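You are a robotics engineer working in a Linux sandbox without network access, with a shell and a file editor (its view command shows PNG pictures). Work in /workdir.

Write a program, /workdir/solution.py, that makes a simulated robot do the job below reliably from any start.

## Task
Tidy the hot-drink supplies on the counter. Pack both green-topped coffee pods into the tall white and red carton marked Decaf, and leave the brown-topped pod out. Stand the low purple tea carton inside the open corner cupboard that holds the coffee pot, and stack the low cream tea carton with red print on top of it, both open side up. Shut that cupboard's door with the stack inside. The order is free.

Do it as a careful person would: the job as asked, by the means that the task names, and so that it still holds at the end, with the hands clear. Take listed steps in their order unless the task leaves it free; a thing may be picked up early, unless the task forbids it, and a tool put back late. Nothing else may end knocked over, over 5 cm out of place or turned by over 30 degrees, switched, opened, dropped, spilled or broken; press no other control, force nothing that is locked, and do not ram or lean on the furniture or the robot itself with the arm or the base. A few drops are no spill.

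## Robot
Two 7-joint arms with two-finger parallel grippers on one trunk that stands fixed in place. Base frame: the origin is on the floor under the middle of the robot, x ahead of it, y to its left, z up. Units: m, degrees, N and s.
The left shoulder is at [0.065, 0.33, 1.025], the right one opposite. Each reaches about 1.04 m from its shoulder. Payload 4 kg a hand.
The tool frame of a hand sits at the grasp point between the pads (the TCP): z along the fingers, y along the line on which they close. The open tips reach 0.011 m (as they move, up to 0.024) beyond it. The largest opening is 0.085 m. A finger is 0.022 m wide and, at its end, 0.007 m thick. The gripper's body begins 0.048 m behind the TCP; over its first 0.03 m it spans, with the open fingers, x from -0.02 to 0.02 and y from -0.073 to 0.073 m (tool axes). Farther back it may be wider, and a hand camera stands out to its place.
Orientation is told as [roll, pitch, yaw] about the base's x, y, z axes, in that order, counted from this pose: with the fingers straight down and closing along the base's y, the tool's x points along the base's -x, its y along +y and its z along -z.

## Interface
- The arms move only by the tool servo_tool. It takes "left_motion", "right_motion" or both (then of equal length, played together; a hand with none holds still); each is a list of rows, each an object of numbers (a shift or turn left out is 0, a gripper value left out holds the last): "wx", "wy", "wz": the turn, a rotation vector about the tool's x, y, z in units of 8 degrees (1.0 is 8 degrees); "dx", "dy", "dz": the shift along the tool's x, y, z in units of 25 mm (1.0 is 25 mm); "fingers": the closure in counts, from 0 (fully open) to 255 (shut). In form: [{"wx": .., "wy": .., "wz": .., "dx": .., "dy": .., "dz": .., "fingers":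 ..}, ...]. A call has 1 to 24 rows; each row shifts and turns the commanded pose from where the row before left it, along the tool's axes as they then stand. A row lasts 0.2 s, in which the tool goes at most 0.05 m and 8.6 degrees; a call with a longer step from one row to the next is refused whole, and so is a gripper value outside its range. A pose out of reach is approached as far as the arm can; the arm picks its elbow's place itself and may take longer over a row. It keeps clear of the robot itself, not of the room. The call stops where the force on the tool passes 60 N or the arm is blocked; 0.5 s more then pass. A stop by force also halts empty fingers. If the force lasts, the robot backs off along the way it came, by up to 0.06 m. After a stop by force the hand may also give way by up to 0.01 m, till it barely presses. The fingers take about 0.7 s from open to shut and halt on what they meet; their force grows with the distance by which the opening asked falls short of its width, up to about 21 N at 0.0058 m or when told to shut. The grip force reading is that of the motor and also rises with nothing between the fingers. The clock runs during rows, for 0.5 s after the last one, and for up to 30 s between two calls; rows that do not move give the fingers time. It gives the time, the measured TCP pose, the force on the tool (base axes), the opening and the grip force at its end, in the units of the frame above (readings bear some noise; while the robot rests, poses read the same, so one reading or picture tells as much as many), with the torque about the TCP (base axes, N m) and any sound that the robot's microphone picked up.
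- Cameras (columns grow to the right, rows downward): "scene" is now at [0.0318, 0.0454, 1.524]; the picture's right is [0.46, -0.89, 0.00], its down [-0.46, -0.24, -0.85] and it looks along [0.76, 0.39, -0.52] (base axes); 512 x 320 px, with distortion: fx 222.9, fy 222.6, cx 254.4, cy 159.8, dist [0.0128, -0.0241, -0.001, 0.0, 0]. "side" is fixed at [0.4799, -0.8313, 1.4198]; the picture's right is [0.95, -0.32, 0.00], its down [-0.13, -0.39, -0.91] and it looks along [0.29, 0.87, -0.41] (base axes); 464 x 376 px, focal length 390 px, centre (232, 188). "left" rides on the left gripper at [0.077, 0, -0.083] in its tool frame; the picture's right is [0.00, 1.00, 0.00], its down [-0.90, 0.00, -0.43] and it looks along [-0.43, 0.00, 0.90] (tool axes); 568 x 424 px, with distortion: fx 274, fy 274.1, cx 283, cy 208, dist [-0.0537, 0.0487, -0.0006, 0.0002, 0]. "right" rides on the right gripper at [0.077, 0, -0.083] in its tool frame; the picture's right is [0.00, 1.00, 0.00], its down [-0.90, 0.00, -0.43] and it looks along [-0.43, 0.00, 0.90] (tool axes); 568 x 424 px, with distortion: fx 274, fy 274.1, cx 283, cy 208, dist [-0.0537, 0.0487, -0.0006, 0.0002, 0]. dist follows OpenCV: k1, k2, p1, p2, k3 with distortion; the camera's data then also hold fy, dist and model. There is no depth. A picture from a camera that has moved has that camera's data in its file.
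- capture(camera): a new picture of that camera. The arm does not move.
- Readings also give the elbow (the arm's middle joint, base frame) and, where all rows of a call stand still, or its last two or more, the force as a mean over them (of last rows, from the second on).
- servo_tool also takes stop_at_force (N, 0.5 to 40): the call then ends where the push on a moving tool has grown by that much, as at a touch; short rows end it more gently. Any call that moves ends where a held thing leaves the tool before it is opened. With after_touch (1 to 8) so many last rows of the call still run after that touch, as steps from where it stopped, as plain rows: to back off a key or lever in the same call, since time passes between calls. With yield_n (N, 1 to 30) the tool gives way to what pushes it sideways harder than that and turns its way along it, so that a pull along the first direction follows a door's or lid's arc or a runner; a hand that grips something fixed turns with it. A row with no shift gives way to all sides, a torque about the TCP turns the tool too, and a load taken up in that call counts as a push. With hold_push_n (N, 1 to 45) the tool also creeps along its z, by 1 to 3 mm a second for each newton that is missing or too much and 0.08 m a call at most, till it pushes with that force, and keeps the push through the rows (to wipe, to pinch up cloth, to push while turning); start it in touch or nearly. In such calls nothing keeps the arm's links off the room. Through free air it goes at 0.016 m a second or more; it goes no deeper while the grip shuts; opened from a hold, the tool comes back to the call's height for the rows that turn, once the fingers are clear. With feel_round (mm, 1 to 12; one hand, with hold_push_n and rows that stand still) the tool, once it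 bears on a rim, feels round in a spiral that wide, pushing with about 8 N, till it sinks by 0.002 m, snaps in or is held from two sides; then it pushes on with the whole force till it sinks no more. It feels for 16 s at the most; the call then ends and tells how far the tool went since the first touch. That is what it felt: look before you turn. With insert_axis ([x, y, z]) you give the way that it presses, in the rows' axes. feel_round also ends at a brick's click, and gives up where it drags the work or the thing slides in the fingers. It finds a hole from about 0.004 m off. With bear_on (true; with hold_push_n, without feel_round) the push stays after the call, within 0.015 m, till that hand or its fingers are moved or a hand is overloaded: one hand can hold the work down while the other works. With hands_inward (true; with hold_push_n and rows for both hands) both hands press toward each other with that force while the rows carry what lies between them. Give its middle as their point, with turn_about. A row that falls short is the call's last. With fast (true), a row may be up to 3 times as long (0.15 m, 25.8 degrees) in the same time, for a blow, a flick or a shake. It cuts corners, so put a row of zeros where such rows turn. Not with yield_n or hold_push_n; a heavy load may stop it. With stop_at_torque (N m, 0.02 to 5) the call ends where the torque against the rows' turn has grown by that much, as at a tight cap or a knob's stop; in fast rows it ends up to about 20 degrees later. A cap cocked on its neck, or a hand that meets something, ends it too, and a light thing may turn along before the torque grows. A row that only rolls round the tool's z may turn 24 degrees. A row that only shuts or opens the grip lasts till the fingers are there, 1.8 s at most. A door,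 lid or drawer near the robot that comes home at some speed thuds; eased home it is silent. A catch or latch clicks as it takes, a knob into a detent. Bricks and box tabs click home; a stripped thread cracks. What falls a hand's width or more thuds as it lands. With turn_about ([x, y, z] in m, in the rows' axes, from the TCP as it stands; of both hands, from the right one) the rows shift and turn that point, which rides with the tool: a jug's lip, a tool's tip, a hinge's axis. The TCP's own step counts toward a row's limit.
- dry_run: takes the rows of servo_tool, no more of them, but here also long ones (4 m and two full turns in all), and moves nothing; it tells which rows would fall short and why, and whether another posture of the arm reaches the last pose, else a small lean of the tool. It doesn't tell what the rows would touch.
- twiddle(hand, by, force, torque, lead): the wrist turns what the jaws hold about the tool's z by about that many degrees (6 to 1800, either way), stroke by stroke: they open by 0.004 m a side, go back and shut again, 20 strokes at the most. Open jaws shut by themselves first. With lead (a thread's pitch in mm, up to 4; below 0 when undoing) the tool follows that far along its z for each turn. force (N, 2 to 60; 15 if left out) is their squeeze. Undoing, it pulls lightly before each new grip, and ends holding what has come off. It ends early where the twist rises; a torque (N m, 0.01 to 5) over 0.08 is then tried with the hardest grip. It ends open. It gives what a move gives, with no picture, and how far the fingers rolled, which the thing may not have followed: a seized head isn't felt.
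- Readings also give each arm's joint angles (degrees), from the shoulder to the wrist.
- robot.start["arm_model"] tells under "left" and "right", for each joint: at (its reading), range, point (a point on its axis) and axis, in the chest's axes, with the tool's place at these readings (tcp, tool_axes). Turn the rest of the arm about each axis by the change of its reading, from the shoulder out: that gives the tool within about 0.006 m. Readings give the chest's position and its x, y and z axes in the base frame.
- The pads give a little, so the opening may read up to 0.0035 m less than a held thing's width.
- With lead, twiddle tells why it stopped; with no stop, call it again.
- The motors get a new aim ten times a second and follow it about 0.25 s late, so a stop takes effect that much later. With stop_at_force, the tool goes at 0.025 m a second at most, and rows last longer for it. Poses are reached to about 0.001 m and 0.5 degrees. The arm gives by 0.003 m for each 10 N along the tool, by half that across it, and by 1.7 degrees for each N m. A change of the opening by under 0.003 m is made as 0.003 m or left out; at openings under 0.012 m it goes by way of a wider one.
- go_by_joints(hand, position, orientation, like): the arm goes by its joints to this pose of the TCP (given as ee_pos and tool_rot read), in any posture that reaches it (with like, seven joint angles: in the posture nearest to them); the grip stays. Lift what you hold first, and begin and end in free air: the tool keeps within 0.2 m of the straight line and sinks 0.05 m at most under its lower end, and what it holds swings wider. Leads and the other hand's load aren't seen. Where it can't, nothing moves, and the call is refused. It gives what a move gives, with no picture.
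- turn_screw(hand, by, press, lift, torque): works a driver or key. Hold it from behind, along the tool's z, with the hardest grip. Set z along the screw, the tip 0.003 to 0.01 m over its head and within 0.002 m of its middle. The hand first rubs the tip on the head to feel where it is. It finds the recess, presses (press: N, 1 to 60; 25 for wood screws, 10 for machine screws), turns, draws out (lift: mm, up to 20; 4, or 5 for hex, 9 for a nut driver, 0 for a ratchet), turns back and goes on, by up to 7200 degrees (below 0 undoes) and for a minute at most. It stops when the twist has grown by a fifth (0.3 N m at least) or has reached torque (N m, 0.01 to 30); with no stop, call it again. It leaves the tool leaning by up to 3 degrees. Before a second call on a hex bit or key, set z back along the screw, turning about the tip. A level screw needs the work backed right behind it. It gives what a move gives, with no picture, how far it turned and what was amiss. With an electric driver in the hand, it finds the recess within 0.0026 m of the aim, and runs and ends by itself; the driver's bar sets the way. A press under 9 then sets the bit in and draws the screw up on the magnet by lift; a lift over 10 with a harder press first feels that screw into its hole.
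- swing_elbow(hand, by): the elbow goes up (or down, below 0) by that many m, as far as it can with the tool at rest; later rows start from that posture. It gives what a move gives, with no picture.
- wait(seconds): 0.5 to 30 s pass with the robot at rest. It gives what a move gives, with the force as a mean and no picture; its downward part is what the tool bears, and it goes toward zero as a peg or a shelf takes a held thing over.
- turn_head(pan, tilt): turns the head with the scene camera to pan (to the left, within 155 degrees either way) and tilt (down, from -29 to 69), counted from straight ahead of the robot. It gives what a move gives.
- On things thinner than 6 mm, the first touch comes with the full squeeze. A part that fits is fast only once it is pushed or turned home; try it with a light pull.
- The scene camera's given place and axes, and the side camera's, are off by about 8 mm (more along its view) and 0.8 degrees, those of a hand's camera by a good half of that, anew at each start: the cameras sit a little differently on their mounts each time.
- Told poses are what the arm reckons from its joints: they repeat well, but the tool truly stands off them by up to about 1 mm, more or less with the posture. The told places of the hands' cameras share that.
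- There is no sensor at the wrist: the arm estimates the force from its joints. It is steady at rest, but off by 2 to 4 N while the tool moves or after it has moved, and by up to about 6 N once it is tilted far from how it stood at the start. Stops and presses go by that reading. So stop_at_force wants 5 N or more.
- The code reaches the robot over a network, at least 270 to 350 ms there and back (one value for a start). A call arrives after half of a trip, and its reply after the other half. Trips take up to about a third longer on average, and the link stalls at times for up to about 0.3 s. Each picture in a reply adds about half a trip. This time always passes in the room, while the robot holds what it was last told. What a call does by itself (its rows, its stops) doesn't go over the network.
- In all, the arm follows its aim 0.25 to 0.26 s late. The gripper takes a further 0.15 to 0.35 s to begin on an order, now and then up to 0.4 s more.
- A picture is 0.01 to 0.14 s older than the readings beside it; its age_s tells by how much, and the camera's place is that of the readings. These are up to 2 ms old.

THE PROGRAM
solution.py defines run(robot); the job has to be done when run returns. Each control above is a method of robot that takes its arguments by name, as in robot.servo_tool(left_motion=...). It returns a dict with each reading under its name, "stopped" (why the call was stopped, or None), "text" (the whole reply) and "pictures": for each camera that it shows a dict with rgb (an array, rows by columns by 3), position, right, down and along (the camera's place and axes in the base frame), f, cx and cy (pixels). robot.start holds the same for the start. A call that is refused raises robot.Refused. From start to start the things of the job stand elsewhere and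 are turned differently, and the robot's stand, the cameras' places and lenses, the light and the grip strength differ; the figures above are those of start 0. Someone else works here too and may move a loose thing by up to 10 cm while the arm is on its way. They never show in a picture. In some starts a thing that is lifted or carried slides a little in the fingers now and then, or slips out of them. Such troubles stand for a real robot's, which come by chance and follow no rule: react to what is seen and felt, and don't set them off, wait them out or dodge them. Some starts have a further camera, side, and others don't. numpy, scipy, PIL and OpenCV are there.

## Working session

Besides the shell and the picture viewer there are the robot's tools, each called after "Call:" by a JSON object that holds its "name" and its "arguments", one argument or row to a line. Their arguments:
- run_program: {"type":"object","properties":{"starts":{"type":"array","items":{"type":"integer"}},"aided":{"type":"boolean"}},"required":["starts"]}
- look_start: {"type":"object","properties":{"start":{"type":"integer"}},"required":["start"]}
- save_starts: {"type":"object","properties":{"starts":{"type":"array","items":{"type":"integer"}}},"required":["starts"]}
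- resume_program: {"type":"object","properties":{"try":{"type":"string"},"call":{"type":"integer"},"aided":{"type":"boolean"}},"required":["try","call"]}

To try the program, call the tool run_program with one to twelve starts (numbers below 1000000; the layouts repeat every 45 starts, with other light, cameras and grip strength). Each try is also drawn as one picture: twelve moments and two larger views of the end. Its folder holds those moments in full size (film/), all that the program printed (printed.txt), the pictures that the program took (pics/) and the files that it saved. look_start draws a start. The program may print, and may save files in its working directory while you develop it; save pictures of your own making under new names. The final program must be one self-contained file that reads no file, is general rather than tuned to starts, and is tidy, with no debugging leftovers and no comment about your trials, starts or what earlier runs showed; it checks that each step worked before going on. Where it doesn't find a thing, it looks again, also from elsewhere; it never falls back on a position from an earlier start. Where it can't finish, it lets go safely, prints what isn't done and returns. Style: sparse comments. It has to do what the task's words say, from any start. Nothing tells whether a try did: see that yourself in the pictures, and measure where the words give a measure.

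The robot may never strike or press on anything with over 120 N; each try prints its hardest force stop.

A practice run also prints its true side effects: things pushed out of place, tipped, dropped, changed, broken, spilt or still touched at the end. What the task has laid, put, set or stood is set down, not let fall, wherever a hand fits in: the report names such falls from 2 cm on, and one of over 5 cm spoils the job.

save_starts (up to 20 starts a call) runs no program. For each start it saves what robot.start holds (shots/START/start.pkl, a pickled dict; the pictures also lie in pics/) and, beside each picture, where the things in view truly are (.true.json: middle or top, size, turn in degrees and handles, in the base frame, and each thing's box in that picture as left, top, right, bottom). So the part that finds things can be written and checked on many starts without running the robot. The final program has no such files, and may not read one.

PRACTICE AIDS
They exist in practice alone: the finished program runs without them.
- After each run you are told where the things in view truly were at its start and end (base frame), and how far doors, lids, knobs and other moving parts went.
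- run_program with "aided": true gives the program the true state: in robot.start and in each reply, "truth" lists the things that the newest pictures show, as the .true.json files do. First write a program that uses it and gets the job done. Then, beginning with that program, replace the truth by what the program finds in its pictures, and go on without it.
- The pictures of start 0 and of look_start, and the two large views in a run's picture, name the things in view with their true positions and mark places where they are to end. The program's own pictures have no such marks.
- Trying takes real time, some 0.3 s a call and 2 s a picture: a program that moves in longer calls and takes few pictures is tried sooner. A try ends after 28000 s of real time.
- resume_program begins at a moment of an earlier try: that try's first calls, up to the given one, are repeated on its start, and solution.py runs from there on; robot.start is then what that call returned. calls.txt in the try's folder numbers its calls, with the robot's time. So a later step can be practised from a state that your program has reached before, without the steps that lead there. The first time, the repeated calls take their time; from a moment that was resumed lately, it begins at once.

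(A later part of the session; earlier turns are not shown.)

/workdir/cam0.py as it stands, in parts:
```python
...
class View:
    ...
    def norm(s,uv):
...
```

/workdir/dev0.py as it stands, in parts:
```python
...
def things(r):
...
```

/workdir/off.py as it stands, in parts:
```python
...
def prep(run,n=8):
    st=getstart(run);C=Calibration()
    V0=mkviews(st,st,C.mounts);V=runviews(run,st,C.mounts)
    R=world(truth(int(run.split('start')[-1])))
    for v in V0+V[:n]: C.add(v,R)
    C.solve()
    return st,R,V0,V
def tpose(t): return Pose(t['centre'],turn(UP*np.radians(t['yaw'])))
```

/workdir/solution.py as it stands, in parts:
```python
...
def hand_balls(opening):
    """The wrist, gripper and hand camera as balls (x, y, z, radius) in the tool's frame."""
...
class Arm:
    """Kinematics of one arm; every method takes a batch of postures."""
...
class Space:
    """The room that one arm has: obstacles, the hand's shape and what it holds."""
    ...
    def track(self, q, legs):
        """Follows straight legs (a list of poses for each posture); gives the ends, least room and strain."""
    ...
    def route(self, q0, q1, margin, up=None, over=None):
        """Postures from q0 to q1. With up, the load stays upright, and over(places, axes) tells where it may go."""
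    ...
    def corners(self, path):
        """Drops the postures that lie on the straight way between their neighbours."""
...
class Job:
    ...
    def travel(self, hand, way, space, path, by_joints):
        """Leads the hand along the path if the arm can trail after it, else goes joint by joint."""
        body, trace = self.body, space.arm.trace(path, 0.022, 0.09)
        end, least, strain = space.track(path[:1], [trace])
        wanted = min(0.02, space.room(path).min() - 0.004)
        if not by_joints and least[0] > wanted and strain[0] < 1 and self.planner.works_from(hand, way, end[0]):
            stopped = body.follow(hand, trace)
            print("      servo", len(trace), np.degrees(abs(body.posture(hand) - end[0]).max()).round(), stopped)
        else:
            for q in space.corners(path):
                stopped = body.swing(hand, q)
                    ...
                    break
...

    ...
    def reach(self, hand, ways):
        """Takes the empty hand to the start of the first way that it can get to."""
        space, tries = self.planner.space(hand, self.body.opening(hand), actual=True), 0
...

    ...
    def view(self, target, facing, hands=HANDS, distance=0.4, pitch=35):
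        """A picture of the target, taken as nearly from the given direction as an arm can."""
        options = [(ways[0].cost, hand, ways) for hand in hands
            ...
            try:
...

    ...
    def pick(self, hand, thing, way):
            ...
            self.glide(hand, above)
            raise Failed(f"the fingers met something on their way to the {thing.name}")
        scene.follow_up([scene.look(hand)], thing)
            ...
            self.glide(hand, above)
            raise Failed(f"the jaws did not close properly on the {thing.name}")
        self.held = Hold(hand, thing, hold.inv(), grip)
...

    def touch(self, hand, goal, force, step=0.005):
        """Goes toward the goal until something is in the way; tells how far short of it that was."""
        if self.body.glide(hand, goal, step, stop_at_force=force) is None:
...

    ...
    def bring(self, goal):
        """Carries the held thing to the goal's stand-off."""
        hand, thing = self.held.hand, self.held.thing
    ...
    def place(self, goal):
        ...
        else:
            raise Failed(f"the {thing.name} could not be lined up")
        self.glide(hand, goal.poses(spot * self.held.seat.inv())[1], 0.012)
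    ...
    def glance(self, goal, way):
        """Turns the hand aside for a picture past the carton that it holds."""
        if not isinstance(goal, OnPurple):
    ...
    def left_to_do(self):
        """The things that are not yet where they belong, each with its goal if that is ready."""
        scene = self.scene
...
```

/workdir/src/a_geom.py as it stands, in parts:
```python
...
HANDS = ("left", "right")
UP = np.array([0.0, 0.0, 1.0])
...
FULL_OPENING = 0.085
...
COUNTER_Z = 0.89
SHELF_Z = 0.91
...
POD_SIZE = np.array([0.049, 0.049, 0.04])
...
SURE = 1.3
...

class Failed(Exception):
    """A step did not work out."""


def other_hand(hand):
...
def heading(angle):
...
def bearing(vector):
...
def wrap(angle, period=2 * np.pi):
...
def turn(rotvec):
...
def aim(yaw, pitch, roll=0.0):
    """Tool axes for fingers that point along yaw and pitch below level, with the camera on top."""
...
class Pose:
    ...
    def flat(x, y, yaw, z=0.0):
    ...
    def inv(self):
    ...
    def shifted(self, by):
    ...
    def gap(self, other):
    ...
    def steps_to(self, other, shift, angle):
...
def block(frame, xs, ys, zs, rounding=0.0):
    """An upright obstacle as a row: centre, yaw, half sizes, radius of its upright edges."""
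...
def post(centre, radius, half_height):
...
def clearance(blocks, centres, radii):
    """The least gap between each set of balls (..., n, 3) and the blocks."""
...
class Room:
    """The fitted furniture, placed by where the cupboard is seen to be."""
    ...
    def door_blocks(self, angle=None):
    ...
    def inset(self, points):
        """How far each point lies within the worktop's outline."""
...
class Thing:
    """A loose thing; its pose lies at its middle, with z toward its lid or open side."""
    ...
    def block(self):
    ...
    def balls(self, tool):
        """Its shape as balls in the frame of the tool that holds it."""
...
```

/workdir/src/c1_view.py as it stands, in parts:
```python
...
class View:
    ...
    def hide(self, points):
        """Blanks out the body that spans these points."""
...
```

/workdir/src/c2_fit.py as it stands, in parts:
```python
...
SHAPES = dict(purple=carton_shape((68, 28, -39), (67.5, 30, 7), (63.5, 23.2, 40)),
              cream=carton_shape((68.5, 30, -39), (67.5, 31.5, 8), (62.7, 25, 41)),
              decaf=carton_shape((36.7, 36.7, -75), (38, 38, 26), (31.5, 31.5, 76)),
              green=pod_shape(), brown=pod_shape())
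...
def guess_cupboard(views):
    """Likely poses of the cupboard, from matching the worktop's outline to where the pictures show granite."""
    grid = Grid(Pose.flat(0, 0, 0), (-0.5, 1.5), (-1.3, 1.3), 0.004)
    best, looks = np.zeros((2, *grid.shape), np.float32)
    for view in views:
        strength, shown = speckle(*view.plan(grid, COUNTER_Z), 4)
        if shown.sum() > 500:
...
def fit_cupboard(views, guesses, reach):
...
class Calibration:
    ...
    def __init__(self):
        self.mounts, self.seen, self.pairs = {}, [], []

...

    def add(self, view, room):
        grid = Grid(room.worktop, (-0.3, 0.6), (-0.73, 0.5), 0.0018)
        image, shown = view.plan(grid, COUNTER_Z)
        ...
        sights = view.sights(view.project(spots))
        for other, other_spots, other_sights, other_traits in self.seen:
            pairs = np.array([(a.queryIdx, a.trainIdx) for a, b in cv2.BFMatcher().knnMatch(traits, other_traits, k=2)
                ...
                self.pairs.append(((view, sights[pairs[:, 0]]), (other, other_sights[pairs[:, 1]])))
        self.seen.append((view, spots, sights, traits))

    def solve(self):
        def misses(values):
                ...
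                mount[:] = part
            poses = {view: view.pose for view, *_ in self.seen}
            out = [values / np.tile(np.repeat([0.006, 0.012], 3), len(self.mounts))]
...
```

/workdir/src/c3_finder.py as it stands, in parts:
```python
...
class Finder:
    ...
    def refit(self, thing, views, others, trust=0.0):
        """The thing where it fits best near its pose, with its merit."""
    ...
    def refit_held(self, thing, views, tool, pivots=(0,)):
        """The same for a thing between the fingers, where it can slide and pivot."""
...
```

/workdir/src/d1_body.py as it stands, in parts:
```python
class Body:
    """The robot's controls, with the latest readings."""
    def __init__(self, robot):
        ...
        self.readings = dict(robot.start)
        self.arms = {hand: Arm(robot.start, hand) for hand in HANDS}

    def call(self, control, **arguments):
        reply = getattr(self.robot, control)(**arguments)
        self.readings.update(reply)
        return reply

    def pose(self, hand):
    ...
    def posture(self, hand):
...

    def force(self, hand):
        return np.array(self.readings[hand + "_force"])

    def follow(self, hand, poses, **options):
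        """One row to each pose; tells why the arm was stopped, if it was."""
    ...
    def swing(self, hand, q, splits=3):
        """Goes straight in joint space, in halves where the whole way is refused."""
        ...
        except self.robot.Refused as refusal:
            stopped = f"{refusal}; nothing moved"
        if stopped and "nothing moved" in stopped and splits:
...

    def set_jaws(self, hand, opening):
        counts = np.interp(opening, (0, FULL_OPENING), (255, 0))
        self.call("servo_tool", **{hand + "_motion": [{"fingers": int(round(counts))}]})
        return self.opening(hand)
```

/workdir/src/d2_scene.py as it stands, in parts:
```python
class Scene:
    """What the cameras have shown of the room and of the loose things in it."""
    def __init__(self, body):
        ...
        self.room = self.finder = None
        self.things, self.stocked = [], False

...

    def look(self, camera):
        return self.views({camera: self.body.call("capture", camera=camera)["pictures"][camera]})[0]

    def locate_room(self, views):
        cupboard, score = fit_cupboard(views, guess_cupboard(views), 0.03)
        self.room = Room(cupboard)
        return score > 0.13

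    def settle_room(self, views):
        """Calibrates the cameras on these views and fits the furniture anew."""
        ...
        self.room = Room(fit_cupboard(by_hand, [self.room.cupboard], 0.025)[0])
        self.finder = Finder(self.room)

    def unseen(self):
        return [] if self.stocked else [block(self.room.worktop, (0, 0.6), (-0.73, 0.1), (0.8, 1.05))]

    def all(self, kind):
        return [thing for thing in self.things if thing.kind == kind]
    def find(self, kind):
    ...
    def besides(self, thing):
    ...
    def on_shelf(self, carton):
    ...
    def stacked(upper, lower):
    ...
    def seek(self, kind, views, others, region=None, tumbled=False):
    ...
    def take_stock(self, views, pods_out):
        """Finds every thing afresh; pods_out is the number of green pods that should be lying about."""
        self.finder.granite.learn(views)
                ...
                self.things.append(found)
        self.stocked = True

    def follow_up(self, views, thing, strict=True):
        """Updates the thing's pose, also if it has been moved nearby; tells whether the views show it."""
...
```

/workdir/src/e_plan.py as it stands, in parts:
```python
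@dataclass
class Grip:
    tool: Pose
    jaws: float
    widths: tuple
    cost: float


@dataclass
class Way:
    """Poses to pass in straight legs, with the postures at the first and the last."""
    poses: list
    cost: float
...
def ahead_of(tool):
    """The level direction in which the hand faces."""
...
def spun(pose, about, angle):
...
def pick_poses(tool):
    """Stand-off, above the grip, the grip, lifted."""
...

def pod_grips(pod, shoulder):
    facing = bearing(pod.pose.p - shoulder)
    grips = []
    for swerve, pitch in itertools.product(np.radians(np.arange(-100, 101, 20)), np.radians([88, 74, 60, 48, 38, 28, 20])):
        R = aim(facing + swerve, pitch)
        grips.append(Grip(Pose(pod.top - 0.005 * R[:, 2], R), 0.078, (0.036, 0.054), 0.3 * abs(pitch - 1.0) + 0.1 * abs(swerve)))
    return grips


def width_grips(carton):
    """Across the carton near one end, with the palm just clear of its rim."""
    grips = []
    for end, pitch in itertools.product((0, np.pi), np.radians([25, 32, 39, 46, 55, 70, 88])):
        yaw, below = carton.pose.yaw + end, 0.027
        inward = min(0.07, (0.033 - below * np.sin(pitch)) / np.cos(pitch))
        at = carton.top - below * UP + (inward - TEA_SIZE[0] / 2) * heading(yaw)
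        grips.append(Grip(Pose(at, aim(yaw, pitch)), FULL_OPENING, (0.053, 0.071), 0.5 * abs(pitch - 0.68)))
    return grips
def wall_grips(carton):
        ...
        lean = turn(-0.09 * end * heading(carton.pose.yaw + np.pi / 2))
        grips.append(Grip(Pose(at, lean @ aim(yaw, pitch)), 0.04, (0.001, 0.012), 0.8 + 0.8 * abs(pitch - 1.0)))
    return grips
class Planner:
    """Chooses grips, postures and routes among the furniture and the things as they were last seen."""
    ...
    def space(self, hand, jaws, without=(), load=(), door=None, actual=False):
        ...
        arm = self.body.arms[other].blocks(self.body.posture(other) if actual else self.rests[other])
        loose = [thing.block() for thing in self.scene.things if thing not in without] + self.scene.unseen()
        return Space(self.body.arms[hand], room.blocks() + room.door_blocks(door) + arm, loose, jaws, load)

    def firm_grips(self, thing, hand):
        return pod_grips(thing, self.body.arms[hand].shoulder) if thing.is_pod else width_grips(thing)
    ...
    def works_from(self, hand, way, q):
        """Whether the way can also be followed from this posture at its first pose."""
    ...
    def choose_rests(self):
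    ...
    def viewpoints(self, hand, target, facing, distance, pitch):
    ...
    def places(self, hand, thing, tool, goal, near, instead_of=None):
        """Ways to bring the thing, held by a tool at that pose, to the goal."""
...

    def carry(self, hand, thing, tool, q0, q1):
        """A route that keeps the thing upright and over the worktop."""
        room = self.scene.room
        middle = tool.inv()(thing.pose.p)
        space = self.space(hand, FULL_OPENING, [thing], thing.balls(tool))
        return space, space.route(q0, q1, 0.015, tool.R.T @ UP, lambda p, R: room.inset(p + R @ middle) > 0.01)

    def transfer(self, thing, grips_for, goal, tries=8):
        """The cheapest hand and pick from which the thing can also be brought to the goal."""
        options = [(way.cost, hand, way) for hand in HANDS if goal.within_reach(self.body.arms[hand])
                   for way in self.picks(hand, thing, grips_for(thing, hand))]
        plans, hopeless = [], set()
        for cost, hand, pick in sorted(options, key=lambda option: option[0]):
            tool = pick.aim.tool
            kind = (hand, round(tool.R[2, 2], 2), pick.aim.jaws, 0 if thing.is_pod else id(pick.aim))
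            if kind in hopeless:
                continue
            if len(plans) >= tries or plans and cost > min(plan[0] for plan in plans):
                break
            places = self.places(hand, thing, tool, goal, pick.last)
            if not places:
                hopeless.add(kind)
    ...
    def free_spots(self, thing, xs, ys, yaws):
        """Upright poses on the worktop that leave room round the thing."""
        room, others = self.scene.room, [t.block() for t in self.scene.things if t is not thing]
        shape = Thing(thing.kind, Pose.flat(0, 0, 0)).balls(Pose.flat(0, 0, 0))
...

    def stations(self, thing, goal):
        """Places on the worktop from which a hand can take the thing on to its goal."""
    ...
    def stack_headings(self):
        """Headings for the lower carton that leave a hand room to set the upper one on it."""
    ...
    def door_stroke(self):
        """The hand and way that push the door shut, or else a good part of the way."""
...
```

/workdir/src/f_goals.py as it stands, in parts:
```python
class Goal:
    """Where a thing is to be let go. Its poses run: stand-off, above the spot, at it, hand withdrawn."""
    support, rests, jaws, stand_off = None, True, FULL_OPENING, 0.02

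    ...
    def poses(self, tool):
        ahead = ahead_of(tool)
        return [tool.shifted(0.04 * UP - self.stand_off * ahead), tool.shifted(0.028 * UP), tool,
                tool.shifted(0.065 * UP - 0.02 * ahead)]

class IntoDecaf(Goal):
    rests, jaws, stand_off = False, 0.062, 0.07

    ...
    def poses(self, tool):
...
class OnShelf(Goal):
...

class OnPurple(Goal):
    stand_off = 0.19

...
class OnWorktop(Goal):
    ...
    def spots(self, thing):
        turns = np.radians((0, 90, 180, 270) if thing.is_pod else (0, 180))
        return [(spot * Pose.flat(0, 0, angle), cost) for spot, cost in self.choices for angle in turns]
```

```bash
cd /workdir; python3 - <<'E'
s=open('src/d1_body.py').read()
s=s.replace('''        self.arms = {hand: Arm(robot.start, hand) for hand in HANDS}
''','''        self.arms = {hand: Arm(robot.start, hand) for hand in HANDS}
        self.asked = dict.fromkeys(HANDS, FULL_OPENING)
        self.sounds = ""
''')
s=s.replace('''        self.readings.update(reply)
''','''        self.readings.update(reply)
        self.sounds += str(reply.get("heard") or "")
''')
s=s.replace('''    def force(self, hand):
        return np.array(self.readings[hand + "_force"])
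''','''    def grip_force(self, hand):
        return self.readings[hand + "_finger_force"]
''')
old=s[s.index("    def set_jaws"):]
s=s.replace(old,'''    def set_jaws(self, hand, opening):
        if opening != self.asked[hand]:
            counts = np.interp(opening, (0, FULL_OPENING), (255, 0))
            self.call("servo_tool", **{hand + "_motion": [{"fingers": int(round(counts))}]})
            self.asked[hand] = opening
''')
open('src/d1_body.py','w').write(s)

s=open('src/e_plan.py').read()
old=s[s.index("@dataclass\nclass Hold"):s.index("@dataclass\nclass Stroke")]
s=s.replace(old,'''@dataclass
class Hold:
    """seat is the thing's pose in the tool's frame, seen the same as its shape last fitted, and bias leads from that to it."""
    hand: str
    thing: Thing
    grip: Grip
    seat: Pose
    seen: Pose
    bias: Pose


''')
old=s[s.index("def pod_grips"):s.index("def width_grips")]
s=s.replace(old,'''def pod_grips(pod, shoulder):
    """At the top of a pod that stands on either end; along or across one that lies."""
    facing, axis = bearing(pod.pose.p - shoulder), pod.pose.R[:, 2]
    if abs(axis[2]) > 0.7:
        swerves, height = np.radians(np.arange(-100, 101, 20)), 0.02
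    else:
        swerves, height = wrap(bearing(axis) - facing + np.radians([0, 90, 180, 270])), 0.009
    grips = []
    for swerve, pitch in itertools.product(swerves, np.radians([88, 74, 60, 48, 38, 28, 20])):
        R = aim(facing + swerve, pitch)
        grips.append(Grip(Pose(pod.pose.p + height * UP - 0.005 * R[:, 2], R), 0.078, (0.03, 0.052),
                          0.3 * abs(pitch - 1.0) + 0.1 * abs(swerve)))
    return grips


''')
s=s.replace("FULL_OPENING, (0.053, 0.071), 0.5 * abs(pitch - 0.68)","FULL_OPENING, (0.05, 0.068), 0.5 * abs(pitch - 0.68)")
s=s.replace("0.04, (0.001, 0.012), 0.8","0.04, (0.001, 0.008), 0.8")
old=s[s.index("        loose = [thing.block()"):s.index("    def firm_grips")]
s=s.replace(old,'''        furniture = np.array(room.blocks() + room.door_blocks(door))
        furniture[:, -1] += 0 if self.scene.finder else 0.015
        loose = [thing.block() for thing in self.scene.things if thing not in without] + self.scene.unknown
        return Space(self.body.arms[hand], [*furniture, *arm], loose, jaws, load)

''')
old=s[s.index("    def carry"):s.index("    def transfer")]
s=s.replace(old,'''    def carry(self, hand, thing, tool, q0, q1):
        """A route that keeps the thing upright and over the worktop, and low for as long as there is room."""
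        arm, middle = self.body.arms[hand], tool.inv()(thing.pose.p)
        space = self.space(hand, FULL_OPENING, [thing], thing.balls(tool))

        def over(p, R):
            return self.scene.room.inset(p + R @ middle) > 0.01

        end, descent = arm.pose(q1), [q1]
        for pose in end.steps_to(end.shifted(min(0, arm.pose(q0).p[2] - end.p[2]) * UP), 0.015, 1):
            q, error = arm.solve(pose.p, pose.R, descent[-1], 4)
            if error[0] > 1e-3 or space.room(q)[0] < 0.015 or arm.strain(q)[0] > 0.9:
                break
            descent.append(q[0])
        for rise in [descent[::-1]] * (len(descent) > 3) + [[q1]]:
            path = space.route(q0, rise[0], 0.015, tool.R.T @ UP, over)
            if path is not None:
                return space, np.vstack([path, *rise])
        return space, None

''')
s=s.replace('''    def stations(self''','''    def refuges(self, thing):
        """Places to set down a held thing, the nearer the better."""
        spots = self.free_spots(thing, (0.1, 0.17, 0.24), np.arange(-0.56, 0.2, 0.08), np.radians(np.arange(0, 180, 30)))
        return sorted(((spot, cost + np.linalg.norm(spot.p - thing.pose.p)) for spot, cost in spots), key=lambda s: s[1])[:60]

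    def free_below(self, thing):
        room, points = self.scene.room, thing.pose(SHAPES[thing.kind].points)
        points[:, 2] = SHELF_Z + 0.005
        blocks = [other.block() for other in self.scene.besides(thing)] + room.door_blocks()
        return room.inset(points).min() > 0.005 and clearance(blocks, points, 0) > 0.015

    def stations(self''')
s=s.replace("room, others = self.scene.room, [t.block() for t in self.scene.things if t is not thing]","room, others = self.scene.room, [other.block() for other in self.scene.besides(thing)]")
open('src/e_plan.py','w').write(s)

s=open('src/f_goals.py').read()
s=s.replace("rests, jaws, stand_off = False, 0.062, 0.07","rests, jaws, stand_off = False, 0.062, 0.11")
s=s.replace('''        ahead = ahead_of(tool)
        return [tool.shifted(0.06 * UP - self.stand_off * ahead), tool.shifted(0.045 * UP), tool,
''','''        fingers, ahead = hand_balls(POD_SIZE[0])[-4:], ahead_of(tool)
        tool = tool.shifted(max(0, self.centre[2] + 0.003 - (tool(fingers[:, :3])[:, 2] - fingers[:, 3]).min()) * UP)
        return [tool.shifted(0.06 * UP - self.stand_off * ahead), tool.shifted(0.045 * UP), tool,
''')
s=s.replace('''        return [(spot * Pose.flat(0, 0, angle), cost) for spot, cost in self.choices for angle in turns]''','''        tilt = thing.pose.R if thing.is_pod else np.eye(3)
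        return [(Pose(spot.p, spot.R @ turn(UP * angle) @ tilt), cost) for spot, cost in self.choices for angle in turns]''')
open('src/f_goals.py','w').write(s)

s=open('src/d2_scene.py').read()
s=s.replace("self.things, self.stocked = [], False","self.things, self.unknown = [], []")
s=s.replace('''        self.room = Room(cupboard)
        return score''','''        self.room = Room(cupboard)
        self.unknown = [block(self.room.worktop, (0, 0.6), (-0.73, 0.1), (0.8, 1.05))]
        return score''')
old=s[s.index("    def unseen"):s.index("    def all(")]
s=s.replace(old,'''    def lose(self, thing):
        """Keeps the arms away from where a thing may have fallen, until it is found again."""
        self.things.remove(thing)
        self.unknown.append(post((*thing.pose.p[:2], COUNTER_Z), 0.12, thing.size[2] + 0.005))

''')
s=s.replace("        self.stocked = True\n","        self.unknown = []\n")
old=s[s.index("    def look("):s.index("    def locate_room")]
s=s.replace(old,'''    def look(self, camera):
        view = self.views({camera: self.body.call("capture", camera=camera)["pictures"][camera]})[0]
        if self.finder and sum(other.camera == camera for other in self.calibration.views) < 4:
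            self.calibration.add([view], self.room)
        return view

''')
old=s[s.index("        for view in views:\n            self.calibration.add"):s.index("        self.finder = Finder")]
s=s.replace(old,'''        self.calibration.add([view for view in views if view.camera in HANDS], self.room)
        self.room = Room(fit_cupboard(self.calibration.views, [self.room.cupboard], 0.025)[0])
''')
old=s[s.index("    def follow_up"):]
s=s.replace(old,'''    def follow_up(self, views, thing, refine=True):
        """Checks the thing against the views, and finds it again if it has been moved nearby; tells whether it was."""
        others = self.besides(thing)
        found, merit = self.finder.refit(thing, views, others, 0.35)
        if merit > 0.6 * SURE and (refine or found.pose.gap(thing.pose)[0] > 0.012):
            moved = found.pose.gap(thing.pose)[0] > 0.012
        elif merit < -0.3 * SURE:
            found, moved = self.seek(thing.kind, views, others, (thing.pose.p, 0.14), not thing.upright), True
            if not found:
                raise Failed(f"the {thing.name} is no longer where it was")
        else:
            return False
        thing.pose = found.pose
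        return moved

    def watch(self, views, *skipped):
        """Tells whether any of the other things has been moved."""
        return any([self.follow_up(views, thing, False) for thing in self.things if thing not in skipped])

    def stray_pod(self, views):
        """A green pod that lies on the Decaf carton's rim or next to it."""
        top = self.find("decaf").top
        on_rim, merit = max((self.finder.refit(Thing("green", Pose(top + z * UP, np.eye(3))), views, []) for z in (0.005, 0.02)),
                            key=lambda find: find[1])
        return on_rim if merit > 2.5 * SURE else self.seek("green", views, self.things, (top, 0.2))
''')
open('src/d2_scene.py','w').write(s)

s=open('src/c2_fit.py').read()
s=s.replace("self.mounts, self.seen, self.pairs = {}, [], []","self.mounts, self.views, self.specks, self.pairs = {}, [], [], []")
s=s.replace('''    def add(self, view, room):
''','''    def add(self, views, room):
        for view in views:
            self.pair_up(view, room)
        self.views += views
        self.solve()

    def pair_up(self, view, room):
''')
s=s.replace("other_traits in self.seen:","other_traits in self.specks:").replace("self.seen.append(","self.specks.append(").replace("for view, *_ in self.seen}","for view in self.views}")
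open('src/c2_fit.py','w').write(s)
s=open('off.py').read()
s=s.replace("    for v in V0+V[:n]: C.add(v,R)\n    C.solve()\n","    C.add([v for v in V0 if v.camera in HANDS]+V[:n],R)\n")
open('off.py','w').write(s)
E
cat > src/g_job.py <<'E'


class Mover:
    """Takes the arms from place to place, and their cameras to where they can see."""

    def __init__(self, body, scene, planner):
        self.body, self.scene, self.planner = body, scene, planner

    def travel(self, hand, way, space, path, by_joints):
        """Leads the hand along the path if the arm can trail after it, else goes joint by joint."""
        body, trace = self.body, space.arm.trace(path, 0.022, 0.09)
        end, least, strain = space.track(path[:1], [trace])
        wanted, stopped = min(0.02, space.room(path).min() - 0.004), None
        if not by_joints and least[0] > wanted and strain[0] < 1 and self.planner.works_from(hand, way, end[0]):
            stopped = body.follow(hand, trace)
        else:
            for q in space.corners(path):
                stopped = body.swing(hand, q)
                if stopped or abs(body.posture(hand) - q).max() > 0.25:
                    break
        if stopped and "nothing moved" not in stopped:
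            raise Failed(f"the {hand} arm was {stopped}")
        return self.planner.works_from(hand, way, body.posture(hand))

    def glide(self, hand, goal, step=0.015):
        stopped = self.body.glide(hand, goal, step)
        if stopped:
            raise Failed(f"the {hand} hand was {stopped}")

    def touch(self, hand, goal, force, step=0.005):
        """Goes toward the goal until something is in the way; tells how far short of it that was."""
        if self.body.glide(hand, goal, step, stop_at_force=force) is None:
            return None
        return self.body.pose(hand).gap(goal)[0]

    def reach(self, hand, ways):
        """Takes the empty hand to the start of the first way that it can get to."""
        space, tries = self.planner.space(hand, self.body.opening(hand), actual=True), 0
        for way, margin in itertools.product(ways[:4], (0.03, 0.02, 0.012)):
            path = space.route(self.body.posture(hand), way.first, margin)
            if path is not None:
                if self.travel(hand, way, space, path, tries % 2):
                    return way
                tries += 1
        raise Failed(f"there is no free way for the {hand} arm")

    def rise(self, hand):
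        """Takes the hand up and back from whatever lies round it."""
        tool, q = self.body.pose(hand), self.body.posture(hand)[None]
        space = self.planner.space(hand, self.body.opening(hand), actual=True)
        space.loose = []
        for up, back in ((0.1, 0.03), (0.065, 0.08), (0.035, 0.12)):
            legs = [tool.shifted(up * UP), tool.shifted(up * UP - back * ahead_of(tool))]
            if space.track(q, [legs])[1][0] > min(0.005, space.room(q)[0] - 0.003):
                for leg in legs:
                    self.body.glide(hand, leg)
                return

    def park(self, hand):
        planner = self.planner
        if planner.parkings[hand] and abs(self.body.posture(hand) - planner.rests[hand]).max() > 0.05:
            self.reach(hand, planner.parkings[hand])
            planner.rests[hand] = self.body.posture(hand)

    def view(self, target, facing, pitch, distance=0.4):
        """A picture of the target, taken as nearly from the given direction as an arm can."""
        options = [(ways[0].cost, hand, ways) for hand in HANDS
                   for ways in [self.planner.viewpoints(hand, target, facing, distance, np.radians(pitch))] if ways]
        for _, hand, ways in sorted(options, key=lambda option: option[0]):
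            try:
                self.park(other_hand(hand))
                self.reach(hand, ways)
            except Failed as failure:
                print(failure)
                continue
            self.body.set_jaws(hand, FULL_OPENING)
            return [self.scene.look(hand)]
        return []

    def survey(self, stations):
        worktop = self.scene.room.worktop
        return [view for x, y, z, swerve, pitch in stations
                for view in self.view(worktop((x, y, COUNTER_Z + z)), worktop.yaw + np.radians(swerve), pitch)]

    def view_cupboard(self):
        cupboard = self.scene.room.cupboard
        return [view for swerve, x in ((25, 0.03), (-5, 0.0))
                for view in self.view(cupboard((x, -0.04, 0.99)), cupboard.yaw + np.radians(swerve), 15)]


class Handler(Mover):
    """Picks things up and sets them down."""
    held = None

    def squeeze(self, hand, grip):
        """Shuts the jaws in small steps, so that they hold firmly without crushing."""
        body = self.body
        if grip.widths[1] < 0.012:
            return body.set_jaws(hand, 0)
        for opening in np.arange(min(body.asked[hand] - 0.0034, grip.widths[1]), grip.widths[0] - 0.008, -0.0034):
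            body.set_jaws(hand, opening)
            if body.grip_force(hand) > 10.5:
                return

    def holds(self, hand, grip):
        return self.body.grip_force(hand) > 2.5 and grip.widths[0] < self.body.opening(hand) < grip.widths[1]

    def pick(self, hand, thing, way):
        """Takes hold of the thing and lifts it; gives up without a touch if things are not where they were."""
        body, scene, grip = self.body, self.scene, way.aim
        planned, seat = thing.pose, grip.tool.inv() * thing.pose
        body.set_jaws(hand, grip.jaws)
        self.reach(hand, [way])
        views = [scene.look(hand)]
        if scene.follow_up(views, thing) | scene.watch(views, thing) or planned.gap(thing.pose)[1] > 0.15:
            return False
        _, above, tool, lifted = pick_poses(thing.pose * seat.inv())
        self.glide(hand, above)
        try:
            if self.touch(hand, tool, 10) is not None:
                raise Failed(f"the fingers met something on their way to the {thing.name}")
            seen, merit = scene.finder.refit_held(thing, [scene.look(hand)], tool)
            if merit < -0.3 * SURE:
                raise Failed(f"the {thing.name} is not between the fingers")
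            self.squeeze(hand, grip)
            if not self.holds(hand, grip):
                raise Failed(f"the jaws did not close properly on the {thing.name}")
        except Failed:
            body.set_jaws(hand, grip.jaws)
            self.rise(hand)
            raise
        self.held = Hold(hand, thing, grip, seat, tool.inv() * seen.pose, seen.pose.inv() * thing.pose)
        self.glide(hand, lifted, 0.01)
        return True

    def check_hold(self, may_tilt=False):
        """Updates where the held thing sits between the fingers; gives the picture with it blanked out."""
        held, body = self.held, self.body
        hand, thing = held.hand, held.thing
        tool = body.pose(hand)
        thing.pose = tool * held.seat
        if not self.holds(hand, held.grip):
            raise Failed(f"the {thing.name} has slipped out of the fingers")
        if body.grip_force(hand) < 8:
            self.squeeze(hand, held.grip)
        view = self.scene.look(hand)
        seen, merit = self.scene.finder.refit_held(Thing(thing.kind, tool * held.seen), [view], tool,
                                                   (0,) if thing.is_pod else (0, 0.2, -0.2, 0.4, -0.4))
        pose = seen.pose * held.bias
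        tilt = np.cross(pose.R[:, 2], thing.pose.R[:, 2])
        if not (thing.is_pod or may_tilt) and (np.linalg.norm(tilt) > 0.15 or merit < -0.3 * SURE):
            raise Failed(f"the {thing.name} has tilted in the fingers")
        if merit > 0.6 * SURE:
            level = turn(tilt)
            thing.pose = Pose(pose.p, thing.pose.R) if thing.is_pod else Pose(tool.p + level @ (pose.p - tool.p), level @ pose.R)
            held.seat, held.seen = tool.inv() * thing.pose, tool.inv() * seen.pose
        view.hide(seen.pose(SHAPES[thing.kind].points))
        return [view]

    def bring(self, goal):
        """Carries the held thing to the goal's stand-off."""
        body, hand, thing, tries = self.body, self.held.hand, self.held.thing, 0
        for way in self.planner.places(hand, thing, body.pose(hand), goal, body.posture(hand))[:5]:
            thing.pose = body.pose(hand) * self.held.seat
            space, path = self.planner.carry(hand, thing, body.pose(hand), body.posture(hand), way.first)
            if path is not None:
                if self.travel(hand, way, space, path, tries % 2):
                    return way
                tries += 1
        raise Failed(f"there is no way to carry the {thing.name}")

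    def glance(self):
        """Turns the hand aside for a picture past the carton that it holds."""
        hand, thing = self.held.hand, self.held.thing
        tool = self.body.pose(hand)
        space = self.planner.space(hand, FULL_OPENING, [thing], thing.balls(tool))
        for angle in np.radians((-28, 28, -18, 18)):
            aside = spun(tool, tool.p, angle)
            if space.track(self.body.posture(hand)[None], [[aside]])[1][0] > 0.01:
                self.glide(hand, aside)
                views = self.check_hold()
                self.glide(hand, tool)
                return views
        return []

    def descend(self, hand, tool, beyond):
        """Lowers the hand until something bears it; tells how far above the tool's pose, or None if nothing did."""
        for force in (5, 8):
            short = self.touch(hand, tool.shifted(-beyond * UP), force, 0.004)
            if short is None or short < beyond + 0.006:
                break
        return None if short is None else short - beyond

    def place(self, goal):
        held, body, scene = self.held, self.body, self.scene
        hand, thing = held.hand, held.thing
        scene.watch(self.check_hold(), thing)
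        for _ in range(4):
            way, before = self.bring(goal), goal.frame
            views = self.check_hold() + (self.glance() if goal.hidden else [])
            moved = scene.watch(views, thing, goal.support)
            if goal.support:
                scene.follow_up(views, goal.support)
            spot = goal.frame * before.inv() * way.aim
            stand_off, above, tool, clear = goal.poses(spot * held.seat.inv())
            shift, twist = way.poses[2].gap(tool)
            if not moved and shift < 0.015 and twist < 0.15:
                break
        else:
            raise Failed(f"the {thing.name} could not be lined up")
        self.glide(hand, above, 0.012)
        try:
            views = self.check_hold(may_tilt=True)
            if goal.support and not goal.hidden and scene.follow_up(views, goal.support, False):
                raise Failed(f"the {goal.support.name} has been moved")
            stand_off, above, tool, clear = goal.poses(spot * held.seat.inv())
            self.glide(hand, above)
            short = self.descend(hand, tool, 0.012 if goal.rests else 0)
            if short is None and goal.rests and self.holds(hand, held.grip):
                raise Failed(f"nothing bears the {thing.name}")
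            if short is not None and short > 0.008:
                raise Failed(f"the {thing.name} met something before it was down")
        except Failed:
            for pose in (above.shifted(0.012 * UP), stand_off):
                body.glide(hand, pose, 0.012)
            raise
        thing.pose = tool * held.seat
        body.set_jaws(hand, held.grip.jaws if goal.rests else goal.jaws)
        self.held = None
        self.glide(hand, clear)
        self.glide(hand, Pose(np.r_[stand_off.p[:2], clear.p[2]], clear.R))

    def let_go(self):
        """Sets down whatever is still held, on free worktop, and takes the hand away."""
        if self.held is None:
            return
        held, body, planner = self.held, self.body, self.planner
        hand, thing = held.hand, held.thing
        thing.pose = body.pose(hand) * held.seat
        if self.holds(hand, held.grip) and not planner.free_below(thing):
            try:
                self.bring(OnWorktop(self.scene, planner.refuges(thing)))
            except Failed as failure:
                print(failure)
        thing.pose = body.pose(hand) * held.seat
        if self.holds(hand, held.grip):
            self.descend(hand, body.pose(hand).shifted((COUNTER_Z + thing.size[2] / 2 - thing.pose.p[2]) * UP), 0.012)
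        self.held = None
        body.set_jaws(hand, held.grip.jaws)
        self.rise(hand)
        self.scene.lose(thing)


class Job(Handler):
    def __init__(self, robot):
        body = Body(robot)
        scene = Scene(body)
        super().__init__(body, scene, Planner(body, scene))
        self.packed, self.shut = 0, False

    def get_bearings(self):
        """Finds the furniture and calibrates the cameras; gives the pictures of the worktop and the cupboard."""
        body, scene = self.body, self.scene
        views = scene.views({camera: picture for camera, picture in body.robot.start["pictures"].items() if camera != "side"})
        for angle in (0.5, -1.0, None):
            if scene.locate_room(views):
                break
            if angle is None:
                raise Failed("the cupboard could not be found")
            for hand in HANDS:
                self.glide(hand, spun(body.pose(hand), body.pose(hand).p, angle))
                views.append(scene.look(hand))
        self.planner.choose_rests()
        around = self.survey(STATIONS)
        scene.settle_room(views + around)
        inside = self.view_cupboard()
        scene.settle_room(inside)
        return around + inside

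    def missing(self):
        scene = self.scene
        return ([kind + " carton" for kind in ("purple", "cream", "decaf") if not scene.find(kind)]
                + ["green pod"] * (2 - self.packed - len(scene.all("green"))))

    def take_stock(self, views):
        self.scene.take_stock(views, 2 - self.packed)
        if self.missing() or not self.scene.find("brown"):
            self.scene.take_stock(views + self.survey(MORE_STATIONS), 2 - self.packed)
        self.packed = min(self.packed, 2 - len(self.scene.all("green")))

    def stack_stands(self):
        purple, cream = self.scene.find("purple"), self.scene.find("cream")
        return purple and cream and self.scene.on_shelf(purple) and self.scene.on_shelf(cream) and self.scene.stacked(cream, purple)

    def left_to_do(self):
        """The things that are not yet where they belong, each with its goal if that is ready."""
        scene = self.scene
        todo = [(pod, IntoDecaf(scene)) for pod in scene.all("green") if scene.find("decaf")]
        purple, cream = scene.find("purple"), scene.find("cream")
        if purple and not scene.on_shelf(purple):
            if cream and cream.pose.p[2] > purple.top[2]:
                return todo + [(cream, None)]
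            return todo + [(purple, OnShelf(scene, self.planner.stack_headings()))] + ([(cream, None)] if cream else [])
        return todo + ([(cream, OnPurple(scene))] if purple and cream and not self.stack_stands() else [])

    def next_move(self, todo):
        """A move straight to a goal, or else to a place from which the goal can be reached."""
        planner = self.planner
        for thing, goal in todo:
            plan = goal and planner.transfer(thing, planner.firm_grips, goal)
            if plan:
                return thing, goal, plan
        for thing, goal in todo:
            stations = planner.stations(thing, goal or OnShelf(self.scene, [0]))
            plan = stations and planner.transfer(thing, planner.any_grips, OnWorktop(self.scene, stations))
            if plan:
                return thing, OnWorktop(self.scene, stations), plan
        return None

    def move(self, thing, goal, plan):
        scene, (hand, way) = self.scene, plan
        self.park(other_hand(hand))
        if not self.pick(hand, thing, way):
            return
        self.place(goal)
        views = [scene.look(hand)]
        if goal.rests:
            scene.follow_up(views, thing)
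            return
        scene.things.remove(thing)
        self.packed += 1
        stray = scene.stray_pod(views)
        if stray:
            scene.things.append(stray)
            self.packed -= 1
        scene.follow_up(views, goal.support)

    def tidy(self):
        self.take_stock(self.get_bearings())
        checked, dead_ends = True, 0
        for _ in range(36):
            todo = self.left_to_do()
            if checked and not todo:
                break
            move = self.next_move(todo)
            if move:
                checked = False
                try:
                    self.move(*move)
                    continue
                except Failed as failure:
                    print(failure)
                    self.let_go()
            elif todo:
                dead_ends += 1
                if dead_ends > 3:
                    break
            self.take_stock(self.survey(STATIONS) + self.view_cupboard())
            checked = True
        if self.stack_stands():
            self.shut_door()

    def push_door(self):
        body, room = self.body, self.scene.room
        hand, way = self.planner.door_stroke()
        stroke = way.aim
        self.park(other_hand(hand))
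        body.set_jaws(hand, 0)
        self.reach(hand, [way])
        self.glide(hand, stroke.pose(room, stroke.start, 0.012), 0.008)
        body.sounds = ""
        angles = np.arange(stroke.start, max(stroke.end, np.radians(7)), -np.radians(1.5))
        stopped = body.follow(hand, [stroke.pose(room, angle) for angle in angles])
        for force in (12, 24, 42) if stroke.end == 0 and not stopped else ():
            if "click" not in body.sounds:
                self.touch(hand, stroke.pose(room, 0, -0.025), force, 0.003)
        room.door_angle = min(np.linspace(0, stroke.start, 100), key=lambda angle: stroke.pose(room, angle).gap(body.pose(hand))[0])
        body.glide(hand, stroke.pose(room, room.door_angle, 0.06))

    def shut_door(self):
        for _ in range(6):
            try:
                self.push_door()
            except Failed as failure:
                print(failure)
            cupboard = self.scene.room.cupboard
            self.view(cupboard((0, -0.04, 0.99)), cupboard.yaw + 0.3, 15)
            self.shut = self.scene.room.door_angle < 0.04
            if self.shut:
                return

    def finish(self):
        """Clears the hands and says what is not done."""
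        try:
            self.let_go()
            for hand in self.planner.rests:
                self.park(hand)
        except (Failed, self.body.robot.Refused) as failure:
            print(failure)
        undone = [f"the {name} was not found" for name in self.missing()]
        undone += ["a green pod is not in the Decaf carton"] * (2 - self.packed)
        undone += [] if self.stack_stands() else ["the tea cartons are not stacked in the cupboard"]
        undone += [] if self.shut else ["the cupboard's door is not shut"]
        print("Not done: " + "; ".join(undone) if undone else "Done.")


def run(robot):
    job = Job(robot)
    try:
        job.tidy()
    except (Failed, robot.Refused) as failure:
        print(failure)
    finally:
        job.finish()
E
python3 - <<'E'
s=open('/workdir/src/a_geom.py').read()
s=s.replace('''

class Failed''','''# Places to look at, in the worktop's frame: x, y, height, and the hand's swerve and pitch in degrees.
STATIONS = [(0.2, -0.12, 0, -30, 40), (0.38, -0.35, 0.06, -35, 15), (0.2, -0.5, 0, -25, 40), (0.42, -0.55, 0.08, -10, 15),
            (0.2, -0.55, 0, 15, 40), (0.38, -0.3, 0.06, 25, 15), (0.2, -0.15, 0, 35, 40)]
MORE_STATIONS = [(0.5, -0.15, 0, -10, 25), (0.45, -0.6, 0, -45, 35), (0.5, -0.55, 0, 10, 45), (0.1, -0.35, 0, 0, 60),
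                 (0.35, -0.3, 0, 0, 55), (0.3, 0.05, 0, 10, 40), (0.0, 0.3, 0, 45, 45)]


class Failed''')
open('/workdir/src/a_geom.py','w').write(s)
s=open('/workdir/src/f_goals.py').read()
s=s.replace("support, rests, jaws, stand_off = None, True, FULL_OPENING, 0.02","support, rests, hidden, jaws, stand_off = None, True, False, FULL_OPENING, 0.02")
s=s.replace('''class OnPurple(Goal):
    stand_off = 0.19''','''class OnPurple(Goal):
    hidden, stand_off = True, 0.19''')
open('/workdir/src/f_goals.py','w').write(s)
E
cat > dev_run.py <<'E'


import pickle, time, traceback
np.set_printoptions(precision=3,suppress=True,linewidth=200)
LOG=[];T0=time.time();TRUE=[[]];NOW=[0]
KIND={'decaf coffee pod':'green','dark roast coffee pod':'brown','coffee pod box':'decaf','tea box':'tea'}
def tlist(r):
    T=r.get('truth') or []
    return T['things'] if isinstance(T,dict) else T
def say(*a): print('[%d t%.0f r%.0f]'%(len(LOG),NOW[0],time.time()-T0),*a,flush=True)
def err(th,T=None):
    c=[t for t in (T or TRUE[0]) if KIND.get(t['name'])==('tea' if th.kind in('purple','cream') else th.kind)]
    if not c: return '?'
    t=min(c,key=lambda t:np.linalg.norm(th.pose.p-t['centre']))
    return 'e%s'%np.int32(np.round((th.pose.p-t['centre'])*1000))+('' if th.is_pod else '%.0f'%wrap(np.degrees(th.pose.yaw)-t['yaw'],90))+(' tilt%d'%t['tilt'] if t['tilt']>2 else '')
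def hook(cls,name,after):
    f=getattr(cls,name)
    def g(s,*a,**k):
        r=f(s,*a,**k);after(s,r,*a,**k);return r
    setattr(cls,name,g)
def _call(s,r,control,**a):
    LOG.append((control,dict(r)|{'args':a}));NOW[0]=r.get('t') or NOW[0]
    if control=='capture': TRUE[0]=tlist(r)
    if r.get('heard'): say('   heard',r['heard'])
hook(Body,'call',_call)
def _room(s,r,*a):
    g=[t for t in tlist(s.body.robot.start) if t['name']=='appliance garage']
    if g:
        yaw=np.radians(g[0]['yaw']+90);c=np.array(g[0]['top'])-0.19*heading(yaw);d=Pose.flat(c[0],c[1],yaw).inv()*s.room.cupboard
        say('room e',(d.p[:2]*1000).round(),'%.1f'%np.degrees(d.yaw))
hook(Scene,'settle_room',_room)
def _stock(s,r,views,n):
    T=[t for c,r in LOG[-70:] if c=='capture' for t in tlist(r)]
    say('stock',len(views),'views;','; '.join('%s %s %s'%(t.kind,s.room.worktop.inv()(t.pose.p).round(2),err(t,T) if T else '') for t in s.things))
hook(Scene,'take_stock',_stock)
LAST=[0]
def _refit(s,r,th,views,others,trust=0):
    if trust:
        LAST[0]=r[1]
        if r[1]<-0.3*SURE: say('   low merit',th.kind,'%.1f'%r[1],err(th))
hook(Finder,'refit',_refit)
def _fu(s,r,views,th,refine=True):
    if refine or r: say('   follow',th.kind,'m%.1f'%LAST[0],err(th),'MOVED' if r else '')
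hook(Scene,'follow_up',_fu)
def _rh(s,r,*a): LAST[0]=r[1]
hook(Finder,'refit_held',_rh)
hook(Handler,'check_hold',lambda s,r,**k:say('   hold','m%.1f'%LAST[0],err(s.held.thing),'F%.0f'%s.body.grip_force(s.held.hand)))
hook(Handler,'squeeze',lambda s,r,h,g:say('   squeeze m%.1f'%LAST[0],s.body.opening(h),s.body.grip_force(h)))
hook(Handler,'descend',lambda s,r,*a:say('   descend',r and round(r*1000)))
def _nm(s,r,todo):
    if r: say('move',r[0].name,type(r[1]).__name__,r[2][0],round(np.degrees(np.arcsin(-r[2][1].aim.tool.R[2,2]))),r[2][1].aim.jaws,'%.2f'%r[2][1].cost)
    elif todo: say('no move',[t.name for t,_ in todo])
hook(Job,'next_move',_nm)
hook(Planner,'door_stroke',lambda s,r:say('door',r[0],np.round([r[1].aim.end,r[1].aim.pitch,r[1].aim.roll,*r[1].aim.slants],2)))
hook(Job,'push_door',lambda s,r:say('door at %.1f'%np.degrees(s.scene.room.door_angle)))
def _tr(s,r,h,way,space,path,bj):
    if not r: say('   travel missed',h,LOG[-1][0],LOG[-1][1].get('stopped'))
hook(Mover,'travel',_tr)
_run=run
def run(robot):
    try: _run(robot)
    finally:
        say('end');pickle.dump(robot.start,open('start.pkl','wb'));pickle.dump(LOG,open('log.pkl','wb'))
E
cat > mk.sh <<'E'
cat src/*.py $1 dev_run.py > solution.py
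E
for f in src/[b-f]*.py; do python3 - "$f" <<'E'
import sys
s=open(sys.argv[1]).read().strip('\n');open(sys.argv[1],'w').write('\n\n'+s+'\n')
E
done; python3 - <<'E'
s=open('/workdir/src/a_geom.py').read().strip('\n');open('/workdir/src/a_geom.py','w').write(s+'\n')
E
sh mk.sh; python3 -c "exec(open('solution.py').read())"; python3 -m pyflakes solution.py 2>&1 | head; timeout 500 python3 t17.py runs/015_start0
```

```text
python3.13: No module named pyflakes
29  | green 7.1 e0 | cream 3.2 e2 | purple 5.4 e0 | decaf 3.9 e1
32  | green 4.9 e1 | purple 6.5 e1 | cream 4.2 e1 | decaf 1.9 e3
35  HELD green 4.5 [-0.8 -0.6  2.8] tilt 1/1 (125 0.32 0.82 0.00) | purple 5.9 e1 | cream 3.1 e1 | decaf 2.5 e1
37  HELD green 4.2 [-1.  -0.6  4. ] tilt 1/0 (125 0.29 0.89 0.00) | decaf 1.8 e8 (160 0.17 - 0.00) | purple 6.5 e0
39  HELD green 4.5 [-1.9 -0.7  3.8] tilt 2/1 (125 0.32 0.92 0.00) | decaf 2.6 e8 (152 0.16 - 0.00) | purple 5.5 e1
46  | green 6.2 e1 | purple 6.9 e1 | cream 2.9 e1
49  | green 4.4 e1 | purple 5.8 e2 | cream 2.4 e8 (328 0.16 0.00 0.00)
52  HELD green 4.4 [ 0.1 -0.8  2.2] tilt 2/0 (134 0.31 0.85 0.00) | purple 7.3 e1 | cream 2.8 e1
58  | cream 3.7 e1 | purple 6.3 e2 | green 1.9 e3 (141 0.14 - 0.00) | decaf 2.3 e5 (139 0.21 0.00 0.00)
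60  | cream 6.2 e1 | purple 6.5 e3 | green 1.5 e3 (140 0.13 - 0.00) | decaf 2.4 e8 (164 0.16 0.00 0.00)
64  | cream 1.5 e8 (223 0.24 0.00 0.00) | green 1.6 e3 | purple 5.6 e3 | brown 5.1 e3 (158 0.22 0.78 0.00) | decaf 4.0 e2
66  | cream 4.6 e1 | green 0.7 e4 (33 0.13 - 0.00) | purple 5.8 e3
68  | green 2.1 e2 | cream 3.7 e0 | purple 4.9 e1 | brown 0.2 e8 (51 0.06 - 0.62) | decaf 3.6 e2
70  | green 1.4 e1 | brown 5.7 e1 | cream 3.9 e2 | purple 4.9 e0 | decaf 4.7 e1
73 
75 
80  | green 2.8 e1 | purple 6.6 e1 | cream 3.0 e3
83  | green 2.6 e1 | purple 6.1 e2 | cream 4.1 e5 (270 0.10 0.00 0.00)
86  HELD green 2.1 [ 0.7  0.6 -1.7] tilt 178/180 (200 0.30 - 0.00) | purple 7.4 e1 | cream 2.8 e3
88  HELD green 3.1 [ 3.5  0.8 -3.6] tilt 170/178 (208 0.37 - 0.00) | decaf 1.5 e6 (197 0.21 - 0.00) | purple 6.8 e0
90  HELD green 2.8 [ 3.   0.6 -4. ] tilt 170/179 (256 0.33 - 0.00) | decaf 0.7 e1 (60 0.19 - 0.00) | purple 5.4 e0
100  | purple 6.1 e3 | decaf -9.0 e16 (295 0.17 0.00 0.00)
103  | cream 0.7 e7 (484 0.10 - 0.00)
106  HELD cream 5.1 [  0.2   1.1 -17.4] tilt 2/0 (515 0.39 0.00 0.01) | decaf -9.0 e2 (166 0.18 - 0.11)
109  HELD cream 3.8 [ -0.6   1.2 -15.7] tilt 2/1 (492 0.33 0.00 0.00)
111  HELD cream 4.6 [ -0.8  -0.2 -16.1] tilt 1/0 (519 0.36 - 0.00)
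117  | purple 9.1 e3
121  | cream 5.8 e3
124  | cream 3.8 e3 (546 0.26 0.00 0.00)
127  HELD cream 4.0 [ 0.3 -0.3 -6.2] tilt 2/0 (634 0.32 0.00 0.00)
130  HELD cream 4.7 [ 1.  -0.8 -5.2] tilt 2/0 (543 0.36 0.00 0.00)
132  HELD cream 5.4 [ 1.6 -1.9 -4.3] tilt 2/0 (544 0.39 0.00 0.00) | purple 7.1 e2
135  HELD cream 5.2 [ 2.  -1.6 -6.2] tilt 2/0 (539 0.38 0.00 0.00)
141  | cream 6.6 e3 | purple 2.1 e10 (520 0.03 0.44 0.00)
```

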